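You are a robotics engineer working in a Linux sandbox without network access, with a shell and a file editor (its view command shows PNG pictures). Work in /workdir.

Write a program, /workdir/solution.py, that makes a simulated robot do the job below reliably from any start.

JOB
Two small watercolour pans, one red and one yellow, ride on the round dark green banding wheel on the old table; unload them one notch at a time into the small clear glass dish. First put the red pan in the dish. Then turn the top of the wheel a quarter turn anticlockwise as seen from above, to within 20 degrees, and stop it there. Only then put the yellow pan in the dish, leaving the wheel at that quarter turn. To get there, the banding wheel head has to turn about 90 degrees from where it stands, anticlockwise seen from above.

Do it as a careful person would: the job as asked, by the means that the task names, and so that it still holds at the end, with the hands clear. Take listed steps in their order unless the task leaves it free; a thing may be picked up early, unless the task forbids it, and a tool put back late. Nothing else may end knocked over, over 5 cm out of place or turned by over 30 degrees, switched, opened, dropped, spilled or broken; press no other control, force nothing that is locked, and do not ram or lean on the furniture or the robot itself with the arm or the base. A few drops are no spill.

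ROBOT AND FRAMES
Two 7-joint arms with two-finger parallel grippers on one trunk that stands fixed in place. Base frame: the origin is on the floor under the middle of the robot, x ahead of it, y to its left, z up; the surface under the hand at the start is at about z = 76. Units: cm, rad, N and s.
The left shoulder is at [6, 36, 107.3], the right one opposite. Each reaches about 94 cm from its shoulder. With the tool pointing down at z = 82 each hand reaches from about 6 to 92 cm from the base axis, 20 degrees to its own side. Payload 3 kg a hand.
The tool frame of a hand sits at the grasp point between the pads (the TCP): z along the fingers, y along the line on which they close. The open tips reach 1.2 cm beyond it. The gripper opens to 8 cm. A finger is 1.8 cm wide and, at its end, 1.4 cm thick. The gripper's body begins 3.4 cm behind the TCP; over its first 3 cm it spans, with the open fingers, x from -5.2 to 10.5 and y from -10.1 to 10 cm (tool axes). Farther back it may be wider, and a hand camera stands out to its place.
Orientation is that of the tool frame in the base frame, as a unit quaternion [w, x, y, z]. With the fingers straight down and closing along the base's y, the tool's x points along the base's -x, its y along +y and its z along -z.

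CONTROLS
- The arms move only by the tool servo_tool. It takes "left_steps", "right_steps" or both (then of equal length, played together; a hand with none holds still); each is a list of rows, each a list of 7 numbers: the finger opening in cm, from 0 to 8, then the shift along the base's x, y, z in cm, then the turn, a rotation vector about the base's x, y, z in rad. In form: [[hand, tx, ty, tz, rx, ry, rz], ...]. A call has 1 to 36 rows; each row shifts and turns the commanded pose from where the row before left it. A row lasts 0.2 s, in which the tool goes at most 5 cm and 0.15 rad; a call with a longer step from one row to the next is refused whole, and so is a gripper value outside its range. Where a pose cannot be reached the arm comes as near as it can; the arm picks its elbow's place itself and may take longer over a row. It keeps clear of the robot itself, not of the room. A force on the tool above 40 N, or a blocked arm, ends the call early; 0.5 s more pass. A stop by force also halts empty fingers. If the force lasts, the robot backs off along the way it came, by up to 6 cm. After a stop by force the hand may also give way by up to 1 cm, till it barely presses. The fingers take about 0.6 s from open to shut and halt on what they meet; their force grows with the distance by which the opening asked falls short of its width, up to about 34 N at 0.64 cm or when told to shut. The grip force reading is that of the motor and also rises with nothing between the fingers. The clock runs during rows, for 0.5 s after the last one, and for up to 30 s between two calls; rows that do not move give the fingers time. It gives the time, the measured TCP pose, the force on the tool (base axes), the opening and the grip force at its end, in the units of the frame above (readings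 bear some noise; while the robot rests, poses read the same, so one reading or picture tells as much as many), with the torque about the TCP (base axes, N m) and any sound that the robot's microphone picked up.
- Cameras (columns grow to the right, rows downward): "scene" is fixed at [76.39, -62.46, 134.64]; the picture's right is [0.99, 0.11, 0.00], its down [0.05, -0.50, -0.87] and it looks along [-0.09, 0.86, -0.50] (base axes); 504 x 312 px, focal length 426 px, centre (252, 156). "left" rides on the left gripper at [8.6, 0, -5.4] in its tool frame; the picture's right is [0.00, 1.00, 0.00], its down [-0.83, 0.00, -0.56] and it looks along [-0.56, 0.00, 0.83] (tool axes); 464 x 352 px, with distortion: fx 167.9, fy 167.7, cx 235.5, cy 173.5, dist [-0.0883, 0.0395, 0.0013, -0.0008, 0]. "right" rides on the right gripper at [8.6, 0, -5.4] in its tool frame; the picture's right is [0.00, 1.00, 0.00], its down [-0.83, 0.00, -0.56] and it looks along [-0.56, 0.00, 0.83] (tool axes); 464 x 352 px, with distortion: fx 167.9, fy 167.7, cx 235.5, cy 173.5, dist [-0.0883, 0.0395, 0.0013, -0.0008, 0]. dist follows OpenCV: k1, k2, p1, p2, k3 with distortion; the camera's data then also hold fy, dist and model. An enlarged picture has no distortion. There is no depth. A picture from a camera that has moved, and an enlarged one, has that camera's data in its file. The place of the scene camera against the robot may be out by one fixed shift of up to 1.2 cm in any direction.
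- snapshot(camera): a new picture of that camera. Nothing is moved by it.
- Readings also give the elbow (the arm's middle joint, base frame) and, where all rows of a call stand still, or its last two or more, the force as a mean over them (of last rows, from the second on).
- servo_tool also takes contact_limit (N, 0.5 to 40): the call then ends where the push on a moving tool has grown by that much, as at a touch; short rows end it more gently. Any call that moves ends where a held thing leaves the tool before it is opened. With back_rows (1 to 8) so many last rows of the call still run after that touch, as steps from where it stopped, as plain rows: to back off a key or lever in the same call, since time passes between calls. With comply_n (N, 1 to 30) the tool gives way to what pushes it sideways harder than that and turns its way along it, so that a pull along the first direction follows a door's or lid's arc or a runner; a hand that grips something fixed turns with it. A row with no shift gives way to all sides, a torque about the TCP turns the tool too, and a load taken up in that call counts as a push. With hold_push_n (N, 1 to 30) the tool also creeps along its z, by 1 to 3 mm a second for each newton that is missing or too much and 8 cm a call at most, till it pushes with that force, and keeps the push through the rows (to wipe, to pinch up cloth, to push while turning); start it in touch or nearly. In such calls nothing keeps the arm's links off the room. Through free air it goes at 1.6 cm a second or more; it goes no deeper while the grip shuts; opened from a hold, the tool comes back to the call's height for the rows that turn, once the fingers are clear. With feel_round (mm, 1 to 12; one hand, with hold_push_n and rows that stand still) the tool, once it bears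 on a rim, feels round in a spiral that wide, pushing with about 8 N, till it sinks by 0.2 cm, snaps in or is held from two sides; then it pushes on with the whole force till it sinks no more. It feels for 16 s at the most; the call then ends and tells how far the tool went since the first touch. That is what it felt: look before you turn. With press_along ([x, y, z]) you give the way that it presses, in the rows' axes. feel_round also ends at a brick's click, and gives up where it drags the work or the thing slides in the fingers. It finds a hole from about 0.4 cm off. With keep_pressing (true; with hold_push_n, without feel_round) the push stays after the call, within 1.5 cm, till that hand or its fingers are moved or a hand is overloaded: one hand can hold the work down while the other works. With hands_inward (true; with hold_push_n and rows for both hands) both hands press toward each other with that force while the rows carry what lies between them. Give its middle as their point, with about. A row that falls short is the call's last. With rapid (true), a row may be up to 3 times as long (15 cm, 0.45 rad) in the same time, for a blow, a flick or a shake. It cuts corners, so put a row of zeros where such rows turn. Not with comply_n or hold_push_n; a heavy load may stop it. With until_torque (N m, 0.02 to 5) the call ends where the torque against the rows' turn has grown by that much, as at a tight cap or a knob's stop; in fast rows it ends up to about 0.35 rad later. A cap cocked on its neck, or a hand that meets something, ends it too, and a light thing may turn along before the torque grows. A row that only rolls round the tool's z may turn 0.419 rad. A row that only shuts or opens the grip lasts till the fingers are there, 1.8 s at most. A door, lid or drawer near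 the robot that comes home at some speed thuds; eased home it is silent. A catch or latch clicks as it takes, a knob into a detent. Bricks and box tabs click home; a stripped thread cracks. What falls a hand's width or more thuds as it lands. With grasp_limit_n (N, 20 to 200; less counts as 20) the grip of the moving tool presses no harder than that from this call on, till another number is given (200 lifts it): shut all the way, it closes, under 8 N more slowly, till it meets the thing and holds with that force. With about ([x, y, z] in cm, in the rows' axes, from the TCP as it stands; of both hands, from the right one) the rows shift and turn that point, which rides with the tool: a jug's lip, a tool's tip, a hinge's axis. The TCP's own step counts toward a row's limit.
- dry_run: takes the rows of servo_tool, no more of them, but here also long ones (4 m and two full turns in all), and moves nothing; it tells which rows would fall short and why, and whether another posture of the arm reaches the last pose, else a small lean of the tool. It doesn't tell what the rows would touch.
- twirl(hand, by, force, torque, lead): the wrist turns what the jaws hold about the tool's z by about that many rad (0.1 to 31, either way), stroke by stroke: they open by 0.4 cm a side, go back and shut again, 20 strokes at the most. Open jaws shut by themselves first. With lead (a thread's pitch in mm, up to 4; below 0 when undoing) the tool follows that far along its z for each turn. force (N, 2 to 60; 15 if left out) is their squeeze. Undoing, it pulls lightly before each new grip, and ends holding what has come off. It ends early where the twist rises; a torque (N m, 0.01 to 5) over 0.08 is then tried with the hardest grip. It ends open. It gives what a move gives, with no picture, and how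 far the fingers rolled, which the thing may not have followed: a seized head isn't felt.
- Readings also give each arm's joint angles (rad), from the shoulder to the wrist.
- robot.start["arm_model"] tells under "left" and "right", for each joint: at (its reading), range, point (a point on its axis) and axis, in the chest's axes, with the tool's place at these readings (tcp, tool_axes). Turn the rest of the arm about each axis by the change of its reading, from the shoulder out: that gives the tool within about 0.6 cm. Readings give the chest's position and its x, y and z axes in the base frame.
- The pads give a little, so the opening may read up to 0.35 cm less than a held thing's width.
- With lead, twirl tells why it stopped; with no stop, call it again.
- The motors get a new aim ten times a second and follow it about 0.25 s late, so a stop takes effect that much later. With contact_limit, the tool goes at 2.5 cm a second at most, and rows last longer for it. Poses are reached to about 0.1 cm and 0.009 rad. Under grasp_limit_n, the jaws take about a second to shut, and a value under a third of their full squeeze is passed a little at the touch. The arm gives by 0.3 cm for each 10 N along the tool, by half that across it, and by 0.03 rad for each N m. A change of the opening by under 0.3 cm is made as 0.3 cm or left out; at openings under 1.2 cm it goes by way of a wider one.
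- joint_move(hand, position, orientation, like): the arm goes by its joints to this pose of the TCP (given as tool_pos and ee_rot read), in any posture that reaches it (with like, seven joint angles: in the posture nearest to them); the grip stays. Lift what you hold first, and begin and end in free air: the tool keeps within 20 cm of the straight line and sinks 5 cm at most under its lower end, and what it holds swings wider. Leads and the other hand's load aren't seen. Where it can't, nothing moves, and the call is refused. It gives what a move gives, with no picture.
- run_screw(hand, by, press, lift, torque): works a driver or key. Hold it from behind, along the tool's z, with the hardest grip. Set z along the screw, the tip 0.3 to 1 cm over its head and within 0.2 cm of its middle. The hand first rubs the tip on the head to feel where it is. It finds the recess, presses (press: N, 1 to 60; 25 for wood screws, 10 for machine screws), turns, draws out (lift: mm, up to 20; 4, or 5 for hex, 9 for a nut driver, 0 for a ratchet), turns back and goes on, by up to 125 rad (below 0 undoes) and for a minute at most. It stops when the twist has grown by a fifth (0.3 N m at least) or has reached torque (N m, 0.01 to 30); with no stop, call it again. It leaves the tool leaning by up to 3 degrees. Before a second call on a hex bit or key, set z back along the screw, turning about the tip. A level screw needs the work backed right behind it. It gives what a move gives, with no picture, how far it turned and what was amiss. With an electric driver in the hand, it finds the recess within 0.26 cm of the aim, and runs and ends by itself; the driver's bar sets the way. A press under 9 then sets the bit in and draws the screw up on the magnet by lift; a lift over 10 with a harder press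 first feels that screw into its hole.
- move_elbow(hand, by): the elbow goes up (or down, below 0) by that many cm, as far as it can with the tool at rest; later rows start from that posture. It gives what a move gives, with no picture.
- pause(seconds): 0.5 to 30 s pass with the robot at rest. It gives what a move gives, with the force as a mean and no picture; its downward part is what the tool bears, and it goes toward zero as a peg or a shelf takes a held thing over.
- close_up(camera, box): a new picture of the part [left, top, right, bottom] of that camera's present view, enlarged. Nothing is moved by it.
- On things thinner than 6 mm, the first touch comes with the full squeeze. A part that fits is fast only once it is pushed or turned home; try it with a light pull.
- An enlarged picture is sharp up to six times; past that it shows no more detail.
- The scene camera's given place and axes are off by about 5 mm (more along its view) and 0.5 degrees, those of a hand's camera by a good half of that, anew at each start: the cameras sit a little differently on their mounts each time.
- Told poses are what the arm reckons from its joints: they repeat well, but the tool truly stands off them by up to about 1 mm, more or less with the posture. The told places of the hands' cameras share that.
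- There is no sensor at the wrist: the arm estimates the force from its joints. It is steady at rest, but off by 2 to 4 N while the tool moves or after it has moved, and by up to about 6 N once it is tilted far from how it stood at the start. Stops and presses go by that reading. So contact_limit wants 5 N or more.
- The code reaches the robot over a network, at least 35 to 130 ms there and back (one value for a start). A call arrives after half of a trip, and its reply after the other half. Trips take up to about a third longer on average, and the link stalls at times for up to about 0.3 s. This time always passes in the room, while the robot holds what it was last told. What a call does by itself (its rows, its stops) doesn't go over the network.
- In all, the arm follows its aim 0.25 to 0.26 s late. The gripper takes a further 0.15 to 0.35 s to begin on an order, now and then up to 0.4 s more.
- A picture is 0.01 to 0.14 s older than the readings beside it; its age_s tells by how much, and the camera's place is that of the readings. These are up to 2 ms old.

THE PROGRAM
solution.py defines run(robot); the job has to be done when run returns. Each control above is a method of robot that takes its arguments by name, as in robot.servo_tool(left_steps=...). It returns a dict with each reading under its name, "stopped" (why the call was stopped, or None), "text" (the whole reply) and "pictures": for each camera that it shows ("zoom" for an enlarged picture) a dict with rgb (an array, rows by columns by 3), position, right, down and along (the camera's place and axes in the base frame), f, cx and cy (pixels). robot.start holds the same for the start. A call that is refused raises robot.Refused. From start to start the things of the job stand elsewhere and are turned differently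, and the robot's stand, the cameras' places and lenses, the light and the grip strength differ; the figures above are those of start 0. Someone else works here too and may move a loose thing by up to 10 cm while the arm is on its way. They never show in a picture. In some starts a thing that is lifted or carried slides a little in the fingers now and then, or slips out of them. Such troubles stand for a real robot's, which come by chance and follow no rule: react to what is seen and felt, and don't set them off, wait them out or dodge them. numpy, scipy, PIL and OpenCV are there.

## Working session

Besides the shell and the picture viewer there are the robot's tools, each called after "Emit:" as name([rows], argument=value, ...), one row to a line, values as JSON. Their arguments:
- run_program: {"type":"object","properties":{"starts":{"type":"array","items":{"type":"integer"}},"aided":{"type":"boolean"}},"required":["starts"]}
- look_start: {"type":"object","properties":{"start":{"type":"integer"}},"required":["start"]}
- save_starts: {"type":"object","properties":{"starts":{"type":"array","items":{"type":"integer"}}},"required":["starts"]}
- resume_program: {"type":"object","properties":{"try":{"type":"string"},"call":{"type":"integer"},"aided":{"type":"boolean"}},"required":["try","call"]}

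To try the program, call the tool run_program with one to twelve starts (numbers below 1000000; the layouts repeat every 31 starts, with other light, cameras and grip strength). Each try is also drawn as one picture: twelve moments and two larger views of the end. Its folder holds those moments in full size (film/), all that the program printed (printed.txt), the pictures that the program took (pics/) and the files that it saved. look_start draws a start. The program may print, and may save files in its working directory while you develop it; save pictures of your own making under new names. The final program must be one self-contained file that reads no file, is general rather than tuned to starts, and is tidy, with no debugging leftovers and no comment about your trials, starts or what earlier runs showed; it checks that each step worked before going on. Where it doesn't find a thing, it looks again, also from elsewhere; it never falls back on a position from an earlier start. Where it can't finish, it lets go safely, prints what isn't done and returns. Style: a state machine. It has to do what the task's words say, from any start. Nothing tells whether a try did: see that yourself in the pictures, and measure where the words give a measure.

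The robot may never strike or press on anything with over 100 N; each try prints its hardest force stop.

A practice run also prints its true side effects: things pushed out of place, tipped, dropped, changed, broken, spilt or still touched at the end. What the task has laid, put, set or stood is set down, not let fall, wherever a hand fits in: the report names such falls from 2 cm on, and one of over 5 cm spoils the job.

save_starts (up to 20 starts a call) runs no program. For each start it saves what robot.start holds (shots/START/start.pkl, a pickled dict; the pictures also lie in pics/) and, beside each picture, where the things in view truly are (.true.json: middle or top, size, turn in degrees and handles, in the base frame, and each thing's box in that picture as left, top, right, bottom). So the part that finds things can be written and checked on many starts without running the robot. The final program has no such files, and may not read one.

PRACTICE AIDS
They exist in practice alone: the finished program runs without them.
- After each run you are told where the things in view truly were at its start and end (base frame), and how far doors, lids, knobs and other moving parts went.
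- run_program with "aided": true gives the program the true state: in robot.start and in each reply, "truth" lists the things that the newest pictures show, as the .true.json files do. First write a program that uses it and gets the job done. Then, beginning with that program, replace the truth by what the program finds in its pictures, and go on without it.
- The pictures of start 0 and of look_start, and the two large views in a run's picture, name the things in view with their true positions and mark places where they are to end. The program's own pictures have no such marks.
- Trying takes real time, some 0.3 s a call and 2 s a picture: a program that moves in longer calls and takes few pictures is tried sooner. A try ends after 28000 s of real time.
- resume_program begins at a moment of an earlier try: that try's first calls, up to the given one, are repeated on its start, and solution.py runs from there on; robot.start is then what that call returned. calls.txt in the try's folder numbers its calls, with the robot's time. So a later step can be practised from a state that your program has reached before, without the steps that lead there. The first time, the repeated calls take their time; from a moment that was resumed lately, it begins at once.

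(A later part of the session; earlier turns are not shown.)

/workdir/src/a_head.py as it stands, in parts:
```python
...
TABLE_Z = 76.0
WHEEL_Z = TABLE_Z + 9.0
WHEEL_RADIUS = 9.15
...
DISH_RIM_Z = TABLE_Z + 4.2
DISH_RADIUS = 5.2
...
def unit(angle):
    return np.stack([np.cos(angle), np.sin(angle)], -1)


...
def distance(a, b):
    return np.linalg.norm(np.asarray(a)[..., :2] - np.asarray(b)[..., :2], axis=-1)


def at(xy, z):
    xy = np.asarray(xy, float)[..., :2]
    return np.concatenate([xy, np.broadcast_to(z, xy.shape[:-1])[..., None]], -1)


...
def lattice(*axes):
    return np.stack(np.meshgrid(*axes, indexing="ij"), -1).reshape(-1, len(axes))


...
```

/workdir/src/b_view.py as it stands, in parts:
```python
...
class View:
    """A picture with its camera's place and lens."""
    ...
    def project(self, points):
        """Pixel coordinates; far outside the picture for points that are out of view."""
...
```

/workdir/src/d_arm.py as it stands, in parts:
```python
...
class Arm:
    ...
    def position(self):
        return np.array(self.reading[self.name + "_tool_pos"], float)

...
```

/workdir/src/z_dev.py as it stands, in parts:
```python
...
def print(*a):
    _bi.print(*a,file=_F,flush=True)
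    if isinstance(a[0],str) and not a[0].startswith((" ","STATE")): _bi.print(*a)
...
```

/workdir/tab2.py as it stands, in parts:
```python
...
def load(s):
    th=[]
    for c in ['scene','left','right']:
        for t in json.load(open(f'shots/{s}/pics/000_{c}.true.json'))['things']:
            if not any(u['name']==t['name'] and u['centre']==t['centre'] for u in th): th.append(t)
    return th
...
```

View /workdir/v/m1.png

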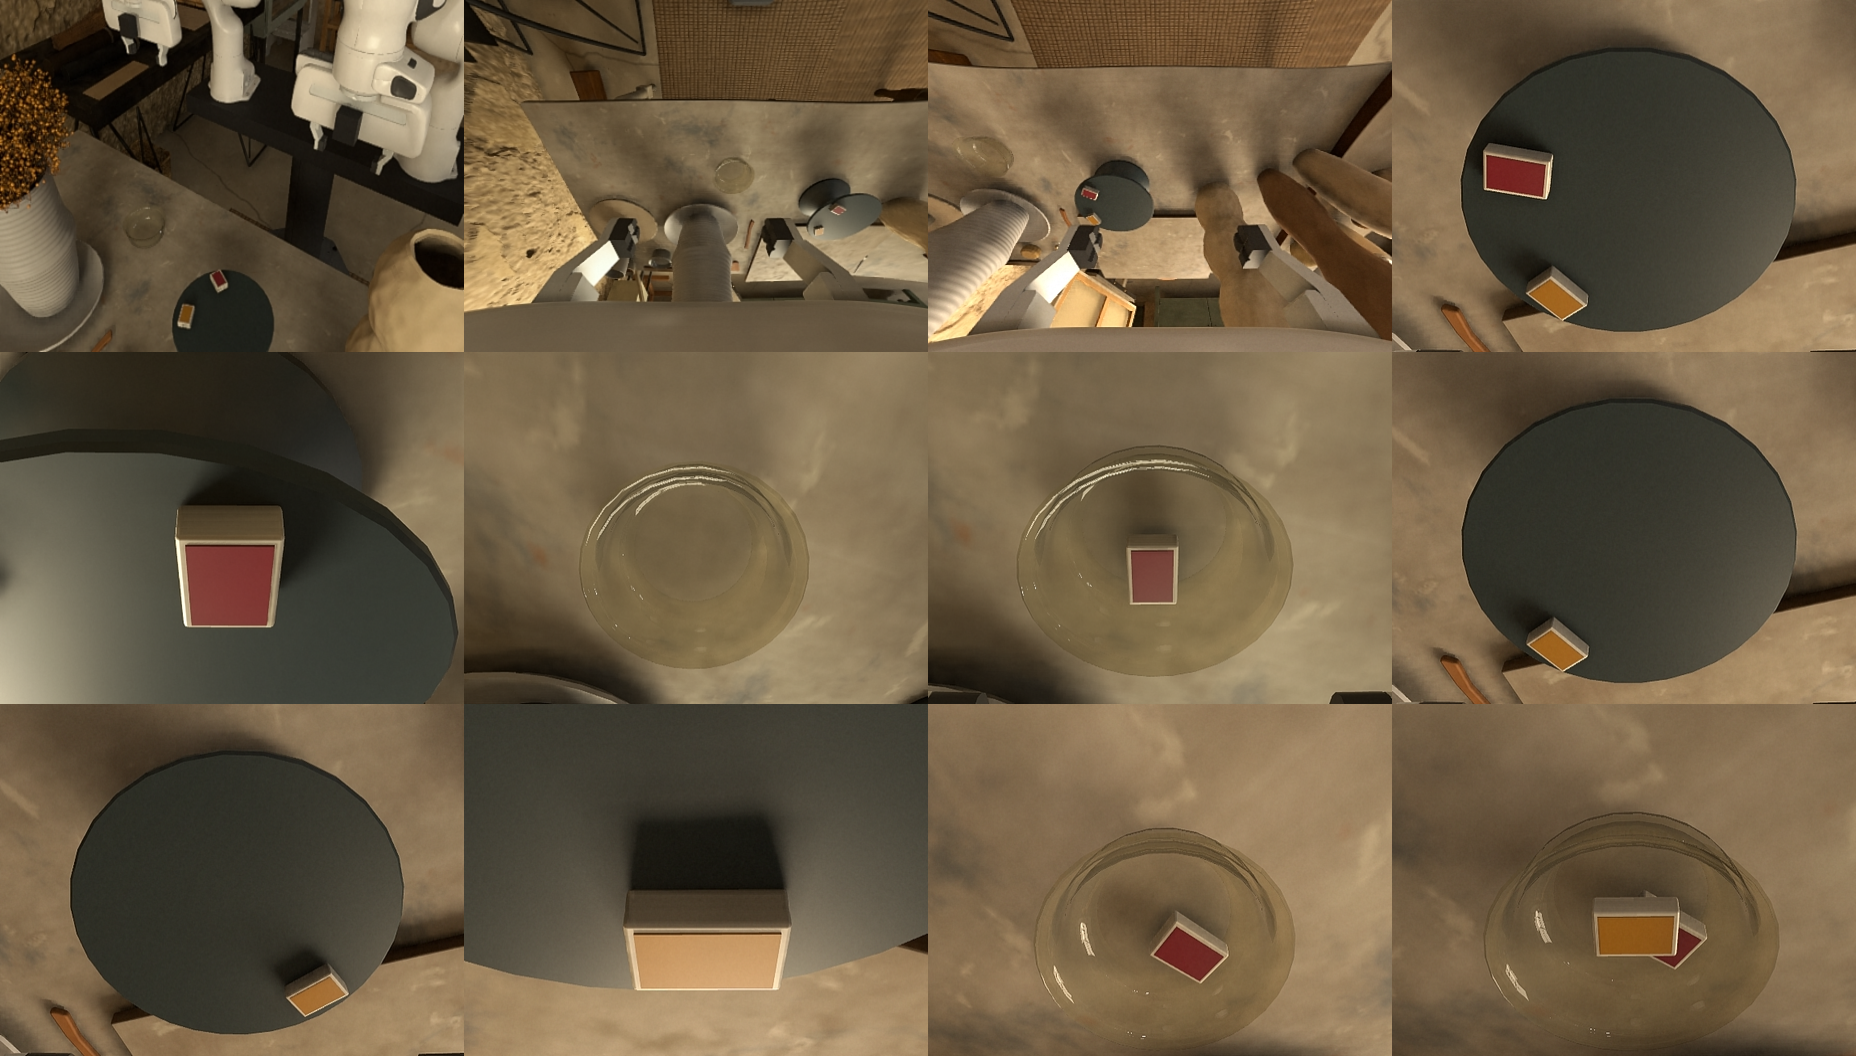

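View /workdir/v/m6.png

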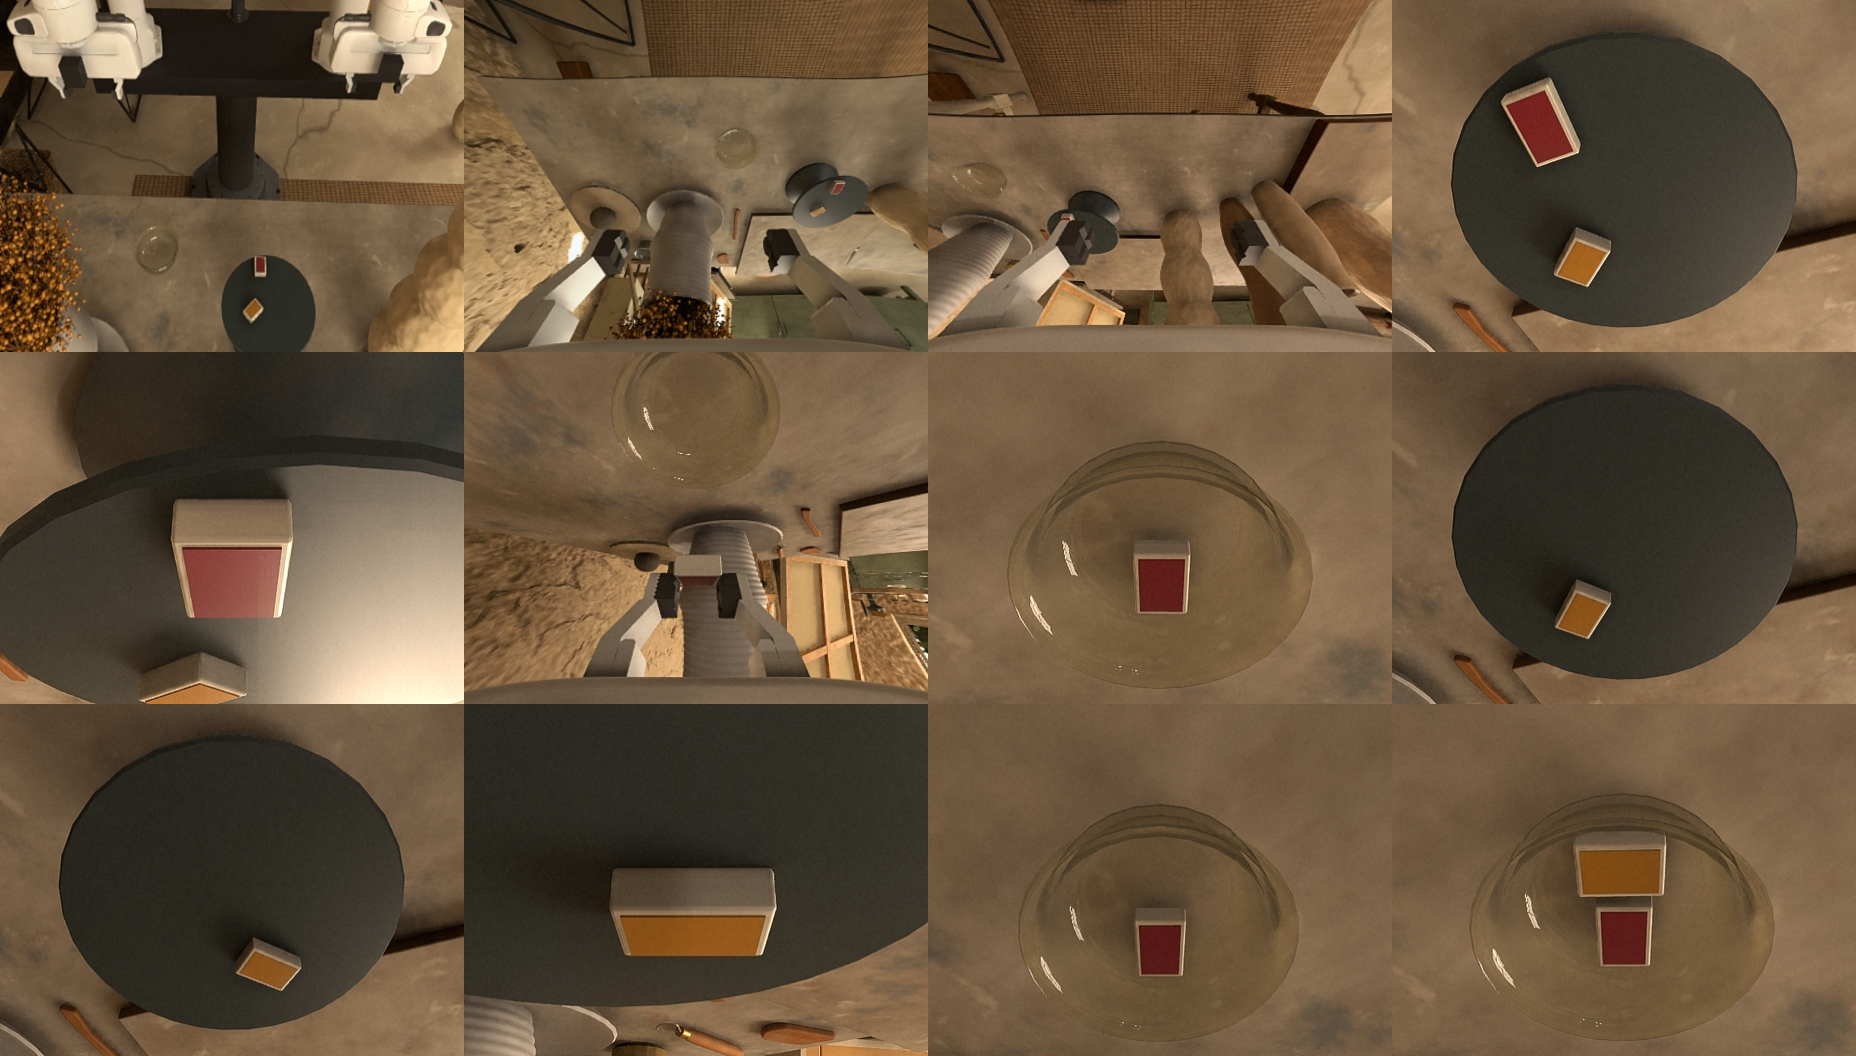

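```bash
cd /workdir && cat > vdata.py <<'E'
import pickle,glob,json,numpy as np,cv2
exec(open('/workdir/src/a_head.py').read()+open('/workdir/src/b_view.py').read())
from tab2 import load
def truth(T):
    o={}
    for t in T or []:
        if 'head' in t['name']: o['wheel']=np.array(t['centre'][:2])
        if 'glass dish' in t['name']: o['dish']=np.array(t['centre'][:2])
        if 'colour pan' in t['name']: o.setdefault('pans',[]).append(t)
    return o
def shots(ss=None):
    for f in sorted(glob.glob('/workdir/shots/*/start.pkl'),key=lambda f:int(f.split('/')[-2])):
        s=int(f.split('/')[-2])
        if ss is not None and s not in ss: continue
        d=pickle.load(open(f,'rb'))
        yield s,d['pictures'],truth(load(s))
def logged(pat='*'):
    for f in sorted(glob.glob(f'/workdir/runs/{pat}/views.pkl')):
        for i,p in enumerate(pickle.load(open(f,'rb'))):
            if p.get('truth') and p['state']!='start': yield f.split('/')[-2]+f':{i}',p,truth(p['truth'])
E
python3 - <<'E'
from vdata import *
ims=[]
for n,p,T in logged('008_start[68]'):
    if p['state'] in('confirm',) and 'dish' in T:
        v=View(p)
        if abs(v.project(at(T['dish'],78.))-[232,176]).max()>60: continue
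        g=np.arange(-8,8,0.035);P=at(T['dish']+lattice(g,g),80.2)
        px=v.project(P).reshape(len(g),len(g),2).astype(np.float32)
        L=np.log(p['rgb'].astype(np.float32)+4)
        R=cv2.remap(L,px,None,cv2.INTER_LINEAR)
        t=R[...,1]-(R[...,0]+R[...,2])/2; t=cv2.GaussianBlur(t,(0,0),1.5); t=np.clip(128+(t-np.median(t))*1200,0,255)
        l=R.mean(2);l=np.clip(128+(l-cv2.GaussianBlur(l,(0,0),8))*1000,0,255)
        l=cv2.cvtColor(l.astype(np.uint8),cv2.COLOR_GRAY2BGR);t=cv2.cvtColor(t.astype(np.uint8),cv2.COLOR_GRAY2BGR)
        for (r,z),col in zip(((5.2,80.2),(4.6,77.3),(3.9,76)),((0,255,0),(0,0,255),(255,0,0))):
            s=(v.position[2]-80.2)/(v.position[2]-z);c=v.position[:2]+(T['dish']-v.position[:2])*s-T['dish']
            for a in np.arange(0,6.28,0.15):
                q=(c+r*s*unit(a)+8)/0.035;cv2.circle(l,(int(q[1]),int(q[0])),1,col,-1)
        ims.append(np.vstack([l,t]))
cv2.imwrite('v/a.png',np.hstack(ims[:4]))
E
```

```text
(no output)
```

View /workdir/v/a.png

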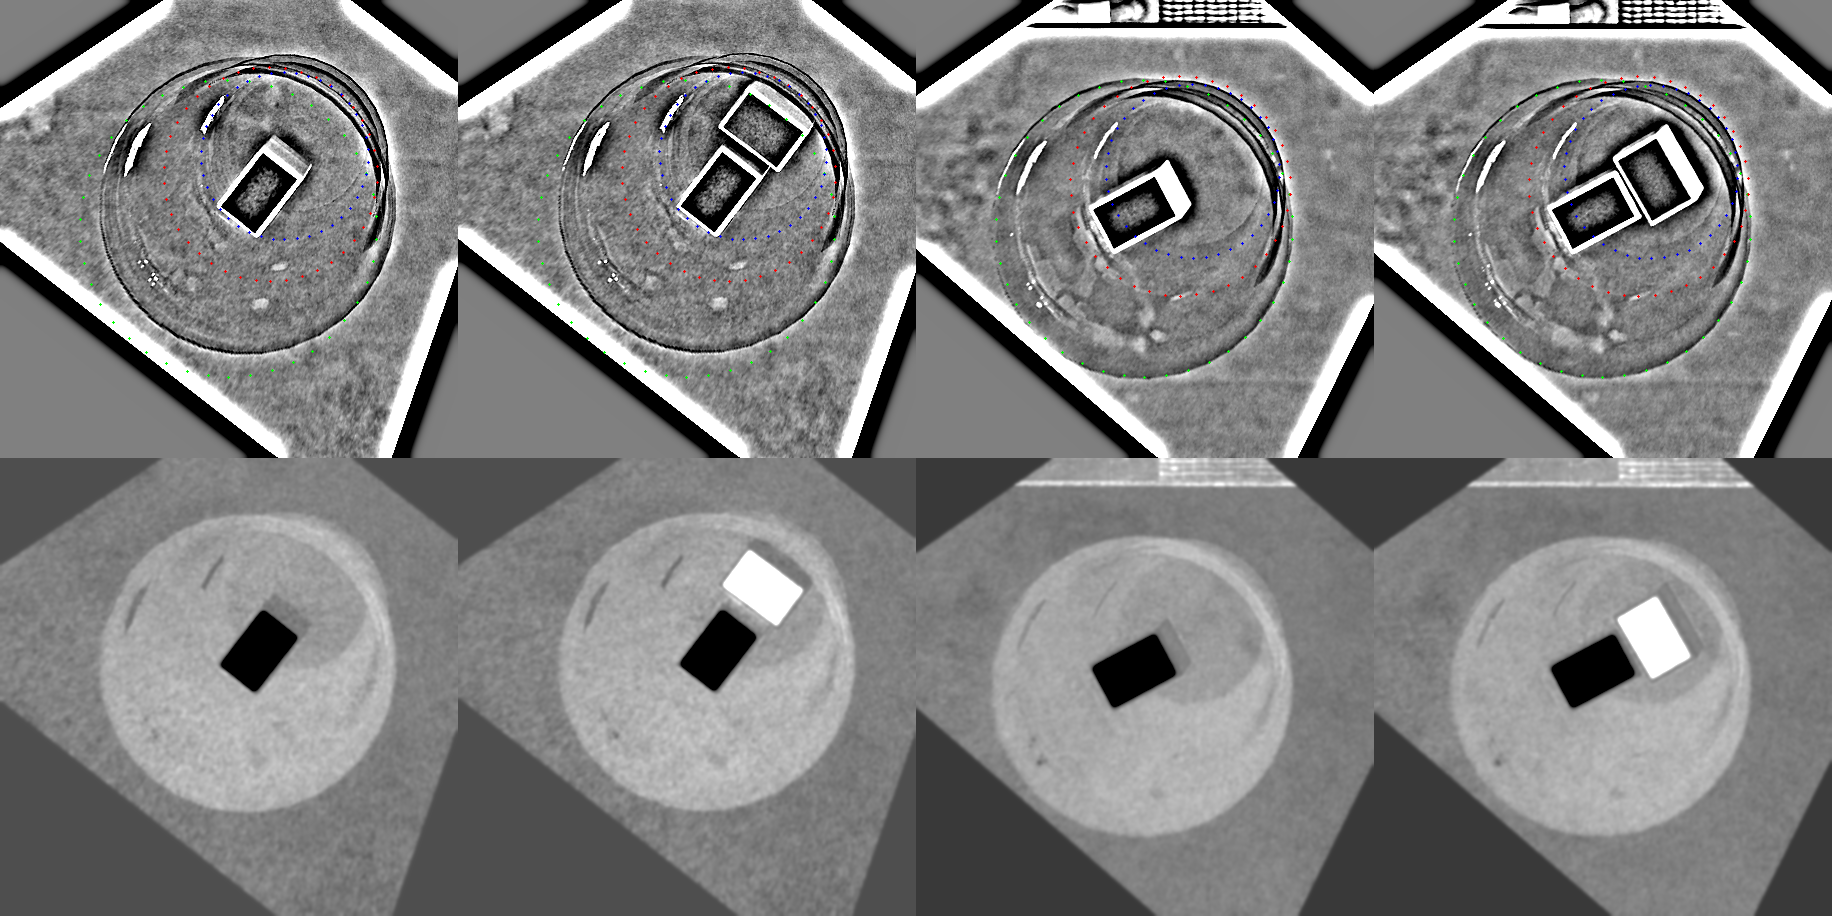

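```bash
cd /workdir && cat > src/b_vision.py <<'E'


class TopView:
    """A picture redrawn on a square of a level plane, as one mix of its log colours."""

    CELLS = 400

    def __init__(self, view, centre, half, z, mix):
        self.corner, self.cell = np.asarray(centre)[:2] - half, 2 * half / self.CELLS
        steps = np.arange(self.CELLS) * self.cell
        pixels = view.project(at(self.corner + lattice(steps, steps), z))
        shade = np.log(view.rgb.astype(np.float32) + 6) @ np.float32(mix)
        self.map = cv2.remap(shade, np.float32(pixels).reshape(self.CELLS, self.CELLS, 2), None,
                             cv2.INTER_LINEAR, borderValue=np.nan)

    def steps(self, points, normals, width):
        """The shade just inside less that just outside, across an edge; NaN where it is unseen."""
        smooth = cv2.GaussianBlur(self.map, (0, 0), max(0.5 * width / self.cell, 0.6))
        inside, outside = (
            ndimage.map_coordinates(smooth, np.moveaxis((points + side * normals - self.corner) / self.cell, -1, 0),
                                    order=1, cval=np.nan) for side in (-width, width))
        return inside - outside


@dataclass
class Round:
    """The look of a round thing: its circles from the top down, and what sets it off from the table."""
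    radii: tuple
    heights: tuple
    mix: tuple
    contrast: float

    DIRECTIONS = unit(np.linspace(0, 2 * np.pi, 72, endpoint=False))

    def outline(self, view, trials):
        """The outline in the plane of the top, for trials of (x, y, apparent size)."""
        eye = view.position
        shrink = (eye[2] - self.heights[0]) / (eye[2] - np.array(self.heights))
        middles = eye[:2] + (trials[:, None, :2] - eye[:2]) * shrink[:, None]
        radii = trials[:, 2:] * shrink * self.radii
        outermost = (middles @ self.DIRECTIONS.T + radii[..., None]).argmax(1)
        rows = np.arange(len(trials))[:, None]
        return middles[rows, outermost] + radii[rows, outermost, None] * self.DIRECTIONS

    def match(self, view, top, trials, width):
        """For each trial, the share of the outline that shows as an edge of the right kind."""
        steps = top.steps(self.outline(view, trials), self.DIRECTIONS, width)
        return np.nansum(steps / (np.abs(steps) + self.contrast), axis=1) / steps.shape[1]

    def search(self, views, centre, half):
        """The best place within a square, from any number of views, and how well it matches."""
        steps = np.arange(-half, half + 0.1, 0.8)
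        trials = at(centre + lattice(steps, steps), 1.0)
        reach = half + self.radii[0] + 3
        scores = sum(self.match(view, TopView(view, centre, reach, self.heights[0], self.mix), trials, 0.9)
                     for view in views)
        return trials[np.argmax(scores), :2], scores.max(), trials, scores

    def refine(self, view, centre):
        """The apparent (x, y, size) of the thing near a place, and how well it matches."""
        top = TopView(view, centre, self.radii[0] + 3, self.heights[0], self.mix)
        best, span = at(centre, 1.0), np.arange(-3, 4)
        for step, width in ((0.3, 0.4), (0.1, 0.2), (0.03, 0.1)):
            trials = best + lattice(span, span, span[1:-1] / self.radii[0] / 2) * step
            scores = self.match(view, top, trials, width)
            best = trials[np.argmax(scores)]
        return best, scores.max()


TINT = (-0.5, 1.0, -0.5)
WHEEL = Round((WHEEL_RADIUS, WHEEL_RADIUS), (WHEEL_Z, WHEEL_Z - 1.3), (-1.5, 0.5, 0.5), 0.2)
DISH = Round((DISH_RADIUS, 4.5, 3.8), (DISH_RIM_Z, TABLE_Z + 1.3, TABLE_Z), TINT, 0.012)
E
cat > t_coarse.py <<'E'
from vdata import *
import time,sys
exec(open('/workdir/src/b_vision.py').read())
for s,P,T in shots():
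    V=[View(p) for p in P.values()];o=f'{s:2d}'
    for nm,S in(('wheel',WHEEL),('dish',DISH)):
        t0=time.time();xy,sc,tr,ss=S.search(V,np.array([75.,0]),36)
        far=distance(tr,T[nm])>4
        o+=f' | {nm} err {distance(xy,T[nm]):5.1f} sc {ss[~far].max():.2f} rival {ss[far].max():.2f} {tr[far][ss[far].argmax(),:2].round()} t{time.time()-t0:.1f}'
    print(o)
E
python3 t_coarse.py
```

```text
 0 | wheel err   1.0 sc 0.96 rival 0.81 [83.  8.] t0.9 | dish err   1.3 sc 1.63 rival 1.28 [91. 36.] t0.4
 1 | wheel err   1.2 sc 1.01 rival 0.75 [77. 13.] t0.3 | dish err   0.4 sc 1.55 rival 0.85 [93. -1.] t0.3
 2 | wheel err   0.0 sc 1.17 rival 0.68 [82. 10.] t0.3 | dish err   0.7 sc 1.79 rival 0.92 [82.  6.] t0.5
 3 | wheel err   0.6 sc 1.19 rival 0.55 [77. 15.] t0.4 | dish err   0.3 sc 1.82 rival 1.00 [86. 36.] t0.3
 4 | wheel err   0.9 sc 1.20 rival 0.59 [78. 17.] t0.3 | dish err   1.0 sc 2.10 rival 0.90 [82. 16.] t0.3
 5 | wheel err   0.8 sc 0.98 rival 0.61 [83.  9.] t0.6 | dish err   0.4 sc 1.61 rival 0.89 [91. 31.] t0.4
 6 | wheel err   0.0 sc 1.42 rival 0.49 [79. 10.] t0.5 | dish err   0.3 sc 1.94 rival 1.00 [90. 33.] t0.3
 7 | wheel err   0.6 sc 1.14 rival 0.58 [71. 14.] t0.3 | dish err   0.0 sc 2.04 rival 1.21 [75. 10.] t0.3
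 8 | wheel err   0.3 sc 1.48 rival 0.62 [76. 13.] t0.3 | dish err   1.0 sc 1.98 rival 0.92 [77.  7.] t0.3
 9 | wheel err   1.3 sc 1.26 rival 0.67 [77. 18.] t0.3 | dish err   0.4 sc 1.99 rival 0.95 [82. 19.] t0.4
10 | wheel err   0.3 sc 1.26 rival 0.59 [77. 14.] t0.3 | dish err   0.3 sc 2.03 rival 0.73 [82.  7.] t0.3
11 | wheel err   1.2 sc 1.23 rival 0.82 [78. 14.] t0.3 | dish err   1.1 sc 1.49 rival 0.85 [78. 10.] t0.3
12 | wheel err   0.6 sc 0.95 rival 0.57 [76. 16.] t0.3 | dish err   0.3 sc 1.94 rival 0.86 [78. 11.] t0.3
13 | wheel err   0.6 sc 1.15 rival 0.63 [77. 12.] t0.6 | dish err   0.7 sc 1.95 rival 1.15 [80.  9.] t0.6
14 | wheel err   1.0 sc 0.90 rival 0.67 [81.  7.] t0.3 | dish err   0.9 sc 1.86 rival 0.91 [90. 36.] t0.3
15 | wheel err   0.8 sc 1.47 rival 0.61 [78. 11.] t0.3 | dish err   0.7 sc 2.11 rival 1.09 [ 52. -20.] t0.3
16 | wheel err   0.0 sc 1.15 rival 0.61 [82. 10.] t0.3 | dish err   0.6 sc 1.79 rival 1.18 [91. 33.] t0.3
17 | wheel err   0.2 sc 1.10 rival 0.67 [83. 10.] t0.3 | dish err   0.6 sc 1.93 rival 0.91 [83. 12.] t0.5
18 | wheel err   1.0 sc 1.37 rival 0.60 [77.  8.] t0.4 | dish err   0.7 sc 1.84 rival 1.10 [81.  8.] t0.6
19 | wheel err   0.3 sc 1.60 rival 0.67 [78. 14.] t0.6 | dish err   0.9 sc 2.01 rival 0.87 [87. 36.] t0.3
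20 | wheel err   1.1 sc 1.19 rival 0.64 [81.  4.] t0.5 | dish err   0.8 sc 1.75 rival 1.17 [91. 31.] t0.6
21 | wheel err   0.3 sc 1.24 rival 0.51 [ 83. -22.] t0.5 | dish err   0.5 sc 2.09 rival 0.91 [78.  7.] t0.3
22 | wheel err   0.4 sc 1.55 rival 0.55 [76. 17.] t0.4 | dish err   0.5 sc 1.65 rival 0.82 [81. 14.] t0.6
23 | wheel err   0.7 sc 1.14 rival 0.61 [74. 16.] t0.3 | dish err   1.1 sc 1.89 rival 1.02 [79. 14.] t0.4
24 | wheel err   0.8 sc 1.33 rival 0.67 [79. 13.] t0.4 | dish err   0.4 sc 2.06 rival 1.02 [83. 11.] t0.3
25 | wheel err   0.3 sc 0.97 rival 0.67 [79. 16.] t0.3 | dish err   0.3 sc 1.81 rival 0.93 [85. 36.] t0.3
26 | wheel err   0.6 sc 1.24 rival 0.59 [86. 16.] t0.5 | dish err   0.3 sc 1.75 rival 0.95 [86. 36.] t0.3
27 | wheel err   0.3 sc 1.13 rival 0.68 [78. 10.] t0.3 | dish err   0.3 sc 1.75 rival 0.79 [77.  2.] t0.3
28 | wheel err   0.3 sc 1.35 rival 0.57 [79. 16.] t0.3 | dish err   0.1 sc 1.79 rival 1.00 [79.  9.] t0.3
29 | wheel err   0.4 sc 1.47 rival 0.71 [77. 22.] t0.3 | dish err   0.8 sc 1.86 rival 1.08 [77. 16.] t0.3
30 | wheel err   0.7 sc 1.26 rival 0.62 [77. 22.] t0.7 | dish err   0.4 sc 1.82 rival 0.99 [81. 13.] t0.6
```

```bash
cd /workdir && cat > t_fine.py <<'E'
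from vdata import *
import time,sys
exec(open('/workdir/src/b_vision.py').read())
for n,p,T in logged(sys.argv[1]):
    v=View(p);o=''
    for nm,S in(('wheel',WHEEL),('dish',DISH)):
        if nm not in T: continue
        px=v.project(at(T[nm],S.heights[0]))
        if abs(px-[232,176]).max()>130: continue
        if nm=='wheel' and p['state']=='grasp': continue
        xy,sc,tr,ss=S.search([v],T[nm]+[1.3,.7],4)
        b,m=S.refine(v,xy)
        # true camera relative to told
        C=at(T[nm],S.heights[0])+(v.position-at(b[:2],S.heights[0]))/b[2]
        h=min(('left','right'),key=lambda h:np.linalg.norm(np.array(p['tool'][h+'_tool_pos'])-v.position))
        w,x,y,z=p['tool'][h+'_ee_rot'];R=Rotation.from_quat([x,y,z,w]).as_matrix()
        print(f"{n:16s}{p['state']:8s}{h[0]} {nm:5s} coarse {sc:.2f} fine {m:.2f} err {np.round(b[:2]-T[nm],2)} s {b[2]:.3f} e_tool {np.round(R.T@(C-v.position),2)}")
E
python3 t_fine.py '008_start[013678]'
```

```text
008_start0:3    locate  l wheel coarse 0.45 fine 0.56 err [-0.07  0.13] s 1.005 e_tool [-0.17 -0.11  0.11]
008_start0:7    carry   r wheel coarse 0.36 fine 0.16 err [0.71 0.29] s 0.953 e_tool [ 1.53  0.02 -1.1 ]
008_start0:7    carry   r dish  coarse 0.51 fine 0.62 err [0.14 0.06] s 0.938 e_tool [ 0.33  0.09 -0.92]
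008_start0:8    confirm r dish  coarse 0.32 fine 0.70 err [-0.07 -0.26] s 0.938 e_tool [ 0.51  0.23 -0.96]
008_start0:9    confirm l wheel coarse 0.45 fine 0.57 err [0.  0.1] s 1.009 e_tool [-0.14 -0.09  0.18]
008_start0:10   turn    l wheel coarse 0.45 fine 0.57 err [0.   0.14] s 1.008 e_tool [-0.13 -0.14  0.15]
008_start0:14   carry   r dish  coarse 0.36 fine 0.67 err [ 0.06 -0.11] s 0.929 e_tool [ 0.49  0.14 -1.1 ]
008_start0:15   confirm r dish  coarse 0.36 fine 0.69 err [-0.09 -0.23] s 0.938 e_tool [ 0.51  0.19 -0.96]
008_start1:3    locate  l wheel coarse 0.35 fine 0.60 err [0.  0.2] s 1.020 e_tool [-0.32 -0.19  0.38]
008_start1:5    carry   r dish  coarse 0.51 fine 0.73 err [-0.57 -0.23] s 0.948 e_tool [-0.36  0.06 -0.58]
008_start1:6    confirm r dish  coarse 0.43 fine 0.69 err [-0.66 -0.27] s 0.948 e_tool [-0.1   0.08 -0.8 ]
008_start1:7    confirm l wheel coarse 0.39 fine 0.60 err [-0.03  0.2 ] s 1.020 e_tool [-0.34 -0.18  0.38]
008_start1:8    turn    l wheel coarse 0.40 fine 0.61 err [-0.03  0.2 ] s 1.020 e_tool [-0.34 -0.18  0.38]
008_start1:10   carry   l dish  coarse 0.35 fine 0.68 err [-0.14  0.24] s 1.015 e_tool [-0.34 -0.1   0.29]
008_start1:11   confirm l dish  coarse 0.25 fine 0.16 err [ 3.29 -2.59] s 0.917 e_tool [ 5.44 -0.09 -2.03]
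008_start3:3    locate  l wheel coarse 0.53 fine 0.61 err [-0.5  0.3] s 0.982 e_tool [-0.33 -0.15 -0.36]
008_start3:5    carry   r wheel coarse 0.13 fine 0.13 err [1.41 0.37] s 0.964 e_tool [ 2.06 -1.03 -1.32]
008_start3:5    carry   r dish  coarse 0.55 fine 0.61 err [-0.39 -0.21] s 0.965 e_tool [-0.24  0.22 -0.27]
008_start3:6    confirm r dish  coarse 0.34 fine 0.68 err [-0.26 -0.24] s 0.987 e_tool [-0.19  0.09 -0.2 ]
008_start3:7    confirm l wheel coarse 0.50 fine 0.62 err [-0.53  0.3 ] s 0.980 e_tool [-0.34 -0.14 -0.39]
008_start3:8    turn    l wheel coarse 0.54 fine 0.61 err [-0.44  0.33] s 0.984 e_tool [-0.31 -0.19 -0.32]
008_start3:10   carry   l dish  coarse 0.54 fine 0.57 err [-0.7   0.21] s 0.967 e_tool [-0.34 -0.17 -0.59]
008_start3:11   confirm l dish  coarse 0.37 fine 0.64 err [-0.56  0.63] s 0.962 e_tool [-0.38 -0.21 -0.59]
008_start6:3    locate  l wheel coarse 0.38 fine 0.62 err [-0.87  0.33] s 1.002 e_tool [-0.94 -0.03  0.17]
008_start6:5    carry   l dish  coarse 0.42 fine 0.52 err [-1.1   0.83] s 0.948 e_tool [-1.08  0.04  0.1 ]
008_start6:6    confirm l dish  coarse 0.18 fine 0.12 err [5.49 0.59] s 0.967 e_tool [ 4.36 -3.95 -1.37]
008_start6:7    confirm l wheel coarse 0.38 fine 0.62 err [-0.87  0.37] s 1.002 e_tool [-0.95 -0.06  0.16]
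008_start6:8    turn    l wheel coarse 0.40 fine 0.63 err [-0.83  0.33] s 1.004 e_tool [-0.92 -0.04  0.2 ]
008_start6:10   carry   l dish  coarse 0.28 fine 0.58 err [-0.79  0.73] s 0.975 e_tool [-0.86 -0.09  0.01]
008_start6:11   confirm l dish  coarse 0.31 fine 0.20 err [1.09 0.26] s 0.917 e_tool [ 1.63 -0.96 -1.52]
008_start7:3    locate  l wheel coarse 0.47 fine 0.60 err [-0.2  0.3] s 0.974 e_tool [ 0.05 -0.24 -0.51]
008_start7:5    locate  l wheel coarse 0.48 fine 0.59 err [-0.17  0.33] s 0.977 e_tool [ 0.05 -0.27 -0.47]
008_start7:7    carry   l dish  coarse 0.44 fine 0.70 err [-0.26  0.27] s 0.962 e_tool [-0.11 -0.17 -0.5 ]
008_start7:8    confirm l dish  coarse 0.32 fine 0.65 err [-0.16  0.4 ] s 0.962 e_tool [ 0.08 -0.21 -0.59]
008_start7:9    confirm l wheel coarse 0.49 fine 0.60 err [-0.2   0.33] s 0.974 e_tool [ 0.05 -0.26 -0.51]
008_start7:10   turn    l wheel coarse 0.49 fine 0.60 err [-0.2   0.33] s 0.975 e_tool [ 0.04 -0.26 -0.5 ]
008_start7:12   carry   l dish  coarse 0.43 fine 0.65 err [-0.2  0.3] s 0.948 e_tool [ 0.09 -0.24 -0.72]
008_start7:13   confirm l dish  coarse 0.39 fine 0.43 err [0.01 0.33] s 0.975 e_tool [ 0.09 -0.26 -0.38]
008_start8:3    locate  l wheel coarse 0.50 fine 0.64 err [ 0.07 -0.13] s 1.009 e_tool [-0.02  0.1   0.18]
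008_start8:5    locate  l wheel coarse 0.49 fine 0.64 err [ 0.03 -0.16] s 1.007 e_tool [-0.02  0.14  0.14]
008_start8:7    carry   l dish  coarse 0.42 fine 0.71 err [-0.16 -0.1 ] s 1.010 e_tool [-0.06  0.19  0.14]
008_start8:8    confirm l dish  coarse 0.35 fine 0.67 err [ 0.03 -0.13] s 1.003 e_tool [0.07 0.08 0.04]
008_start8:9    confirm l wheel coarse 0.50 fine 0.64 err [ 0.03 -0.17] s 1.007 e_tool [-0.01  0.15  0.14]
008_start8:10   turn    l wheel coarse 0.50 fine 0.64 err [ 0.03 -0.17] s 1.007 e_tool [-0.01  0.15  0.14]
008_start8:12   carry   l dish  coarse 0.38 fine 0.64 err [-0.1  -0.09] s 0.996 e_tool [ 0.07  0.13 -0.06]
008_start8:13   confirm l dish  coarse 0.39 fine 0.67 err [ 0.01 -0.11] s 1.004 e_tool [0.03 0.08 0.06]
```

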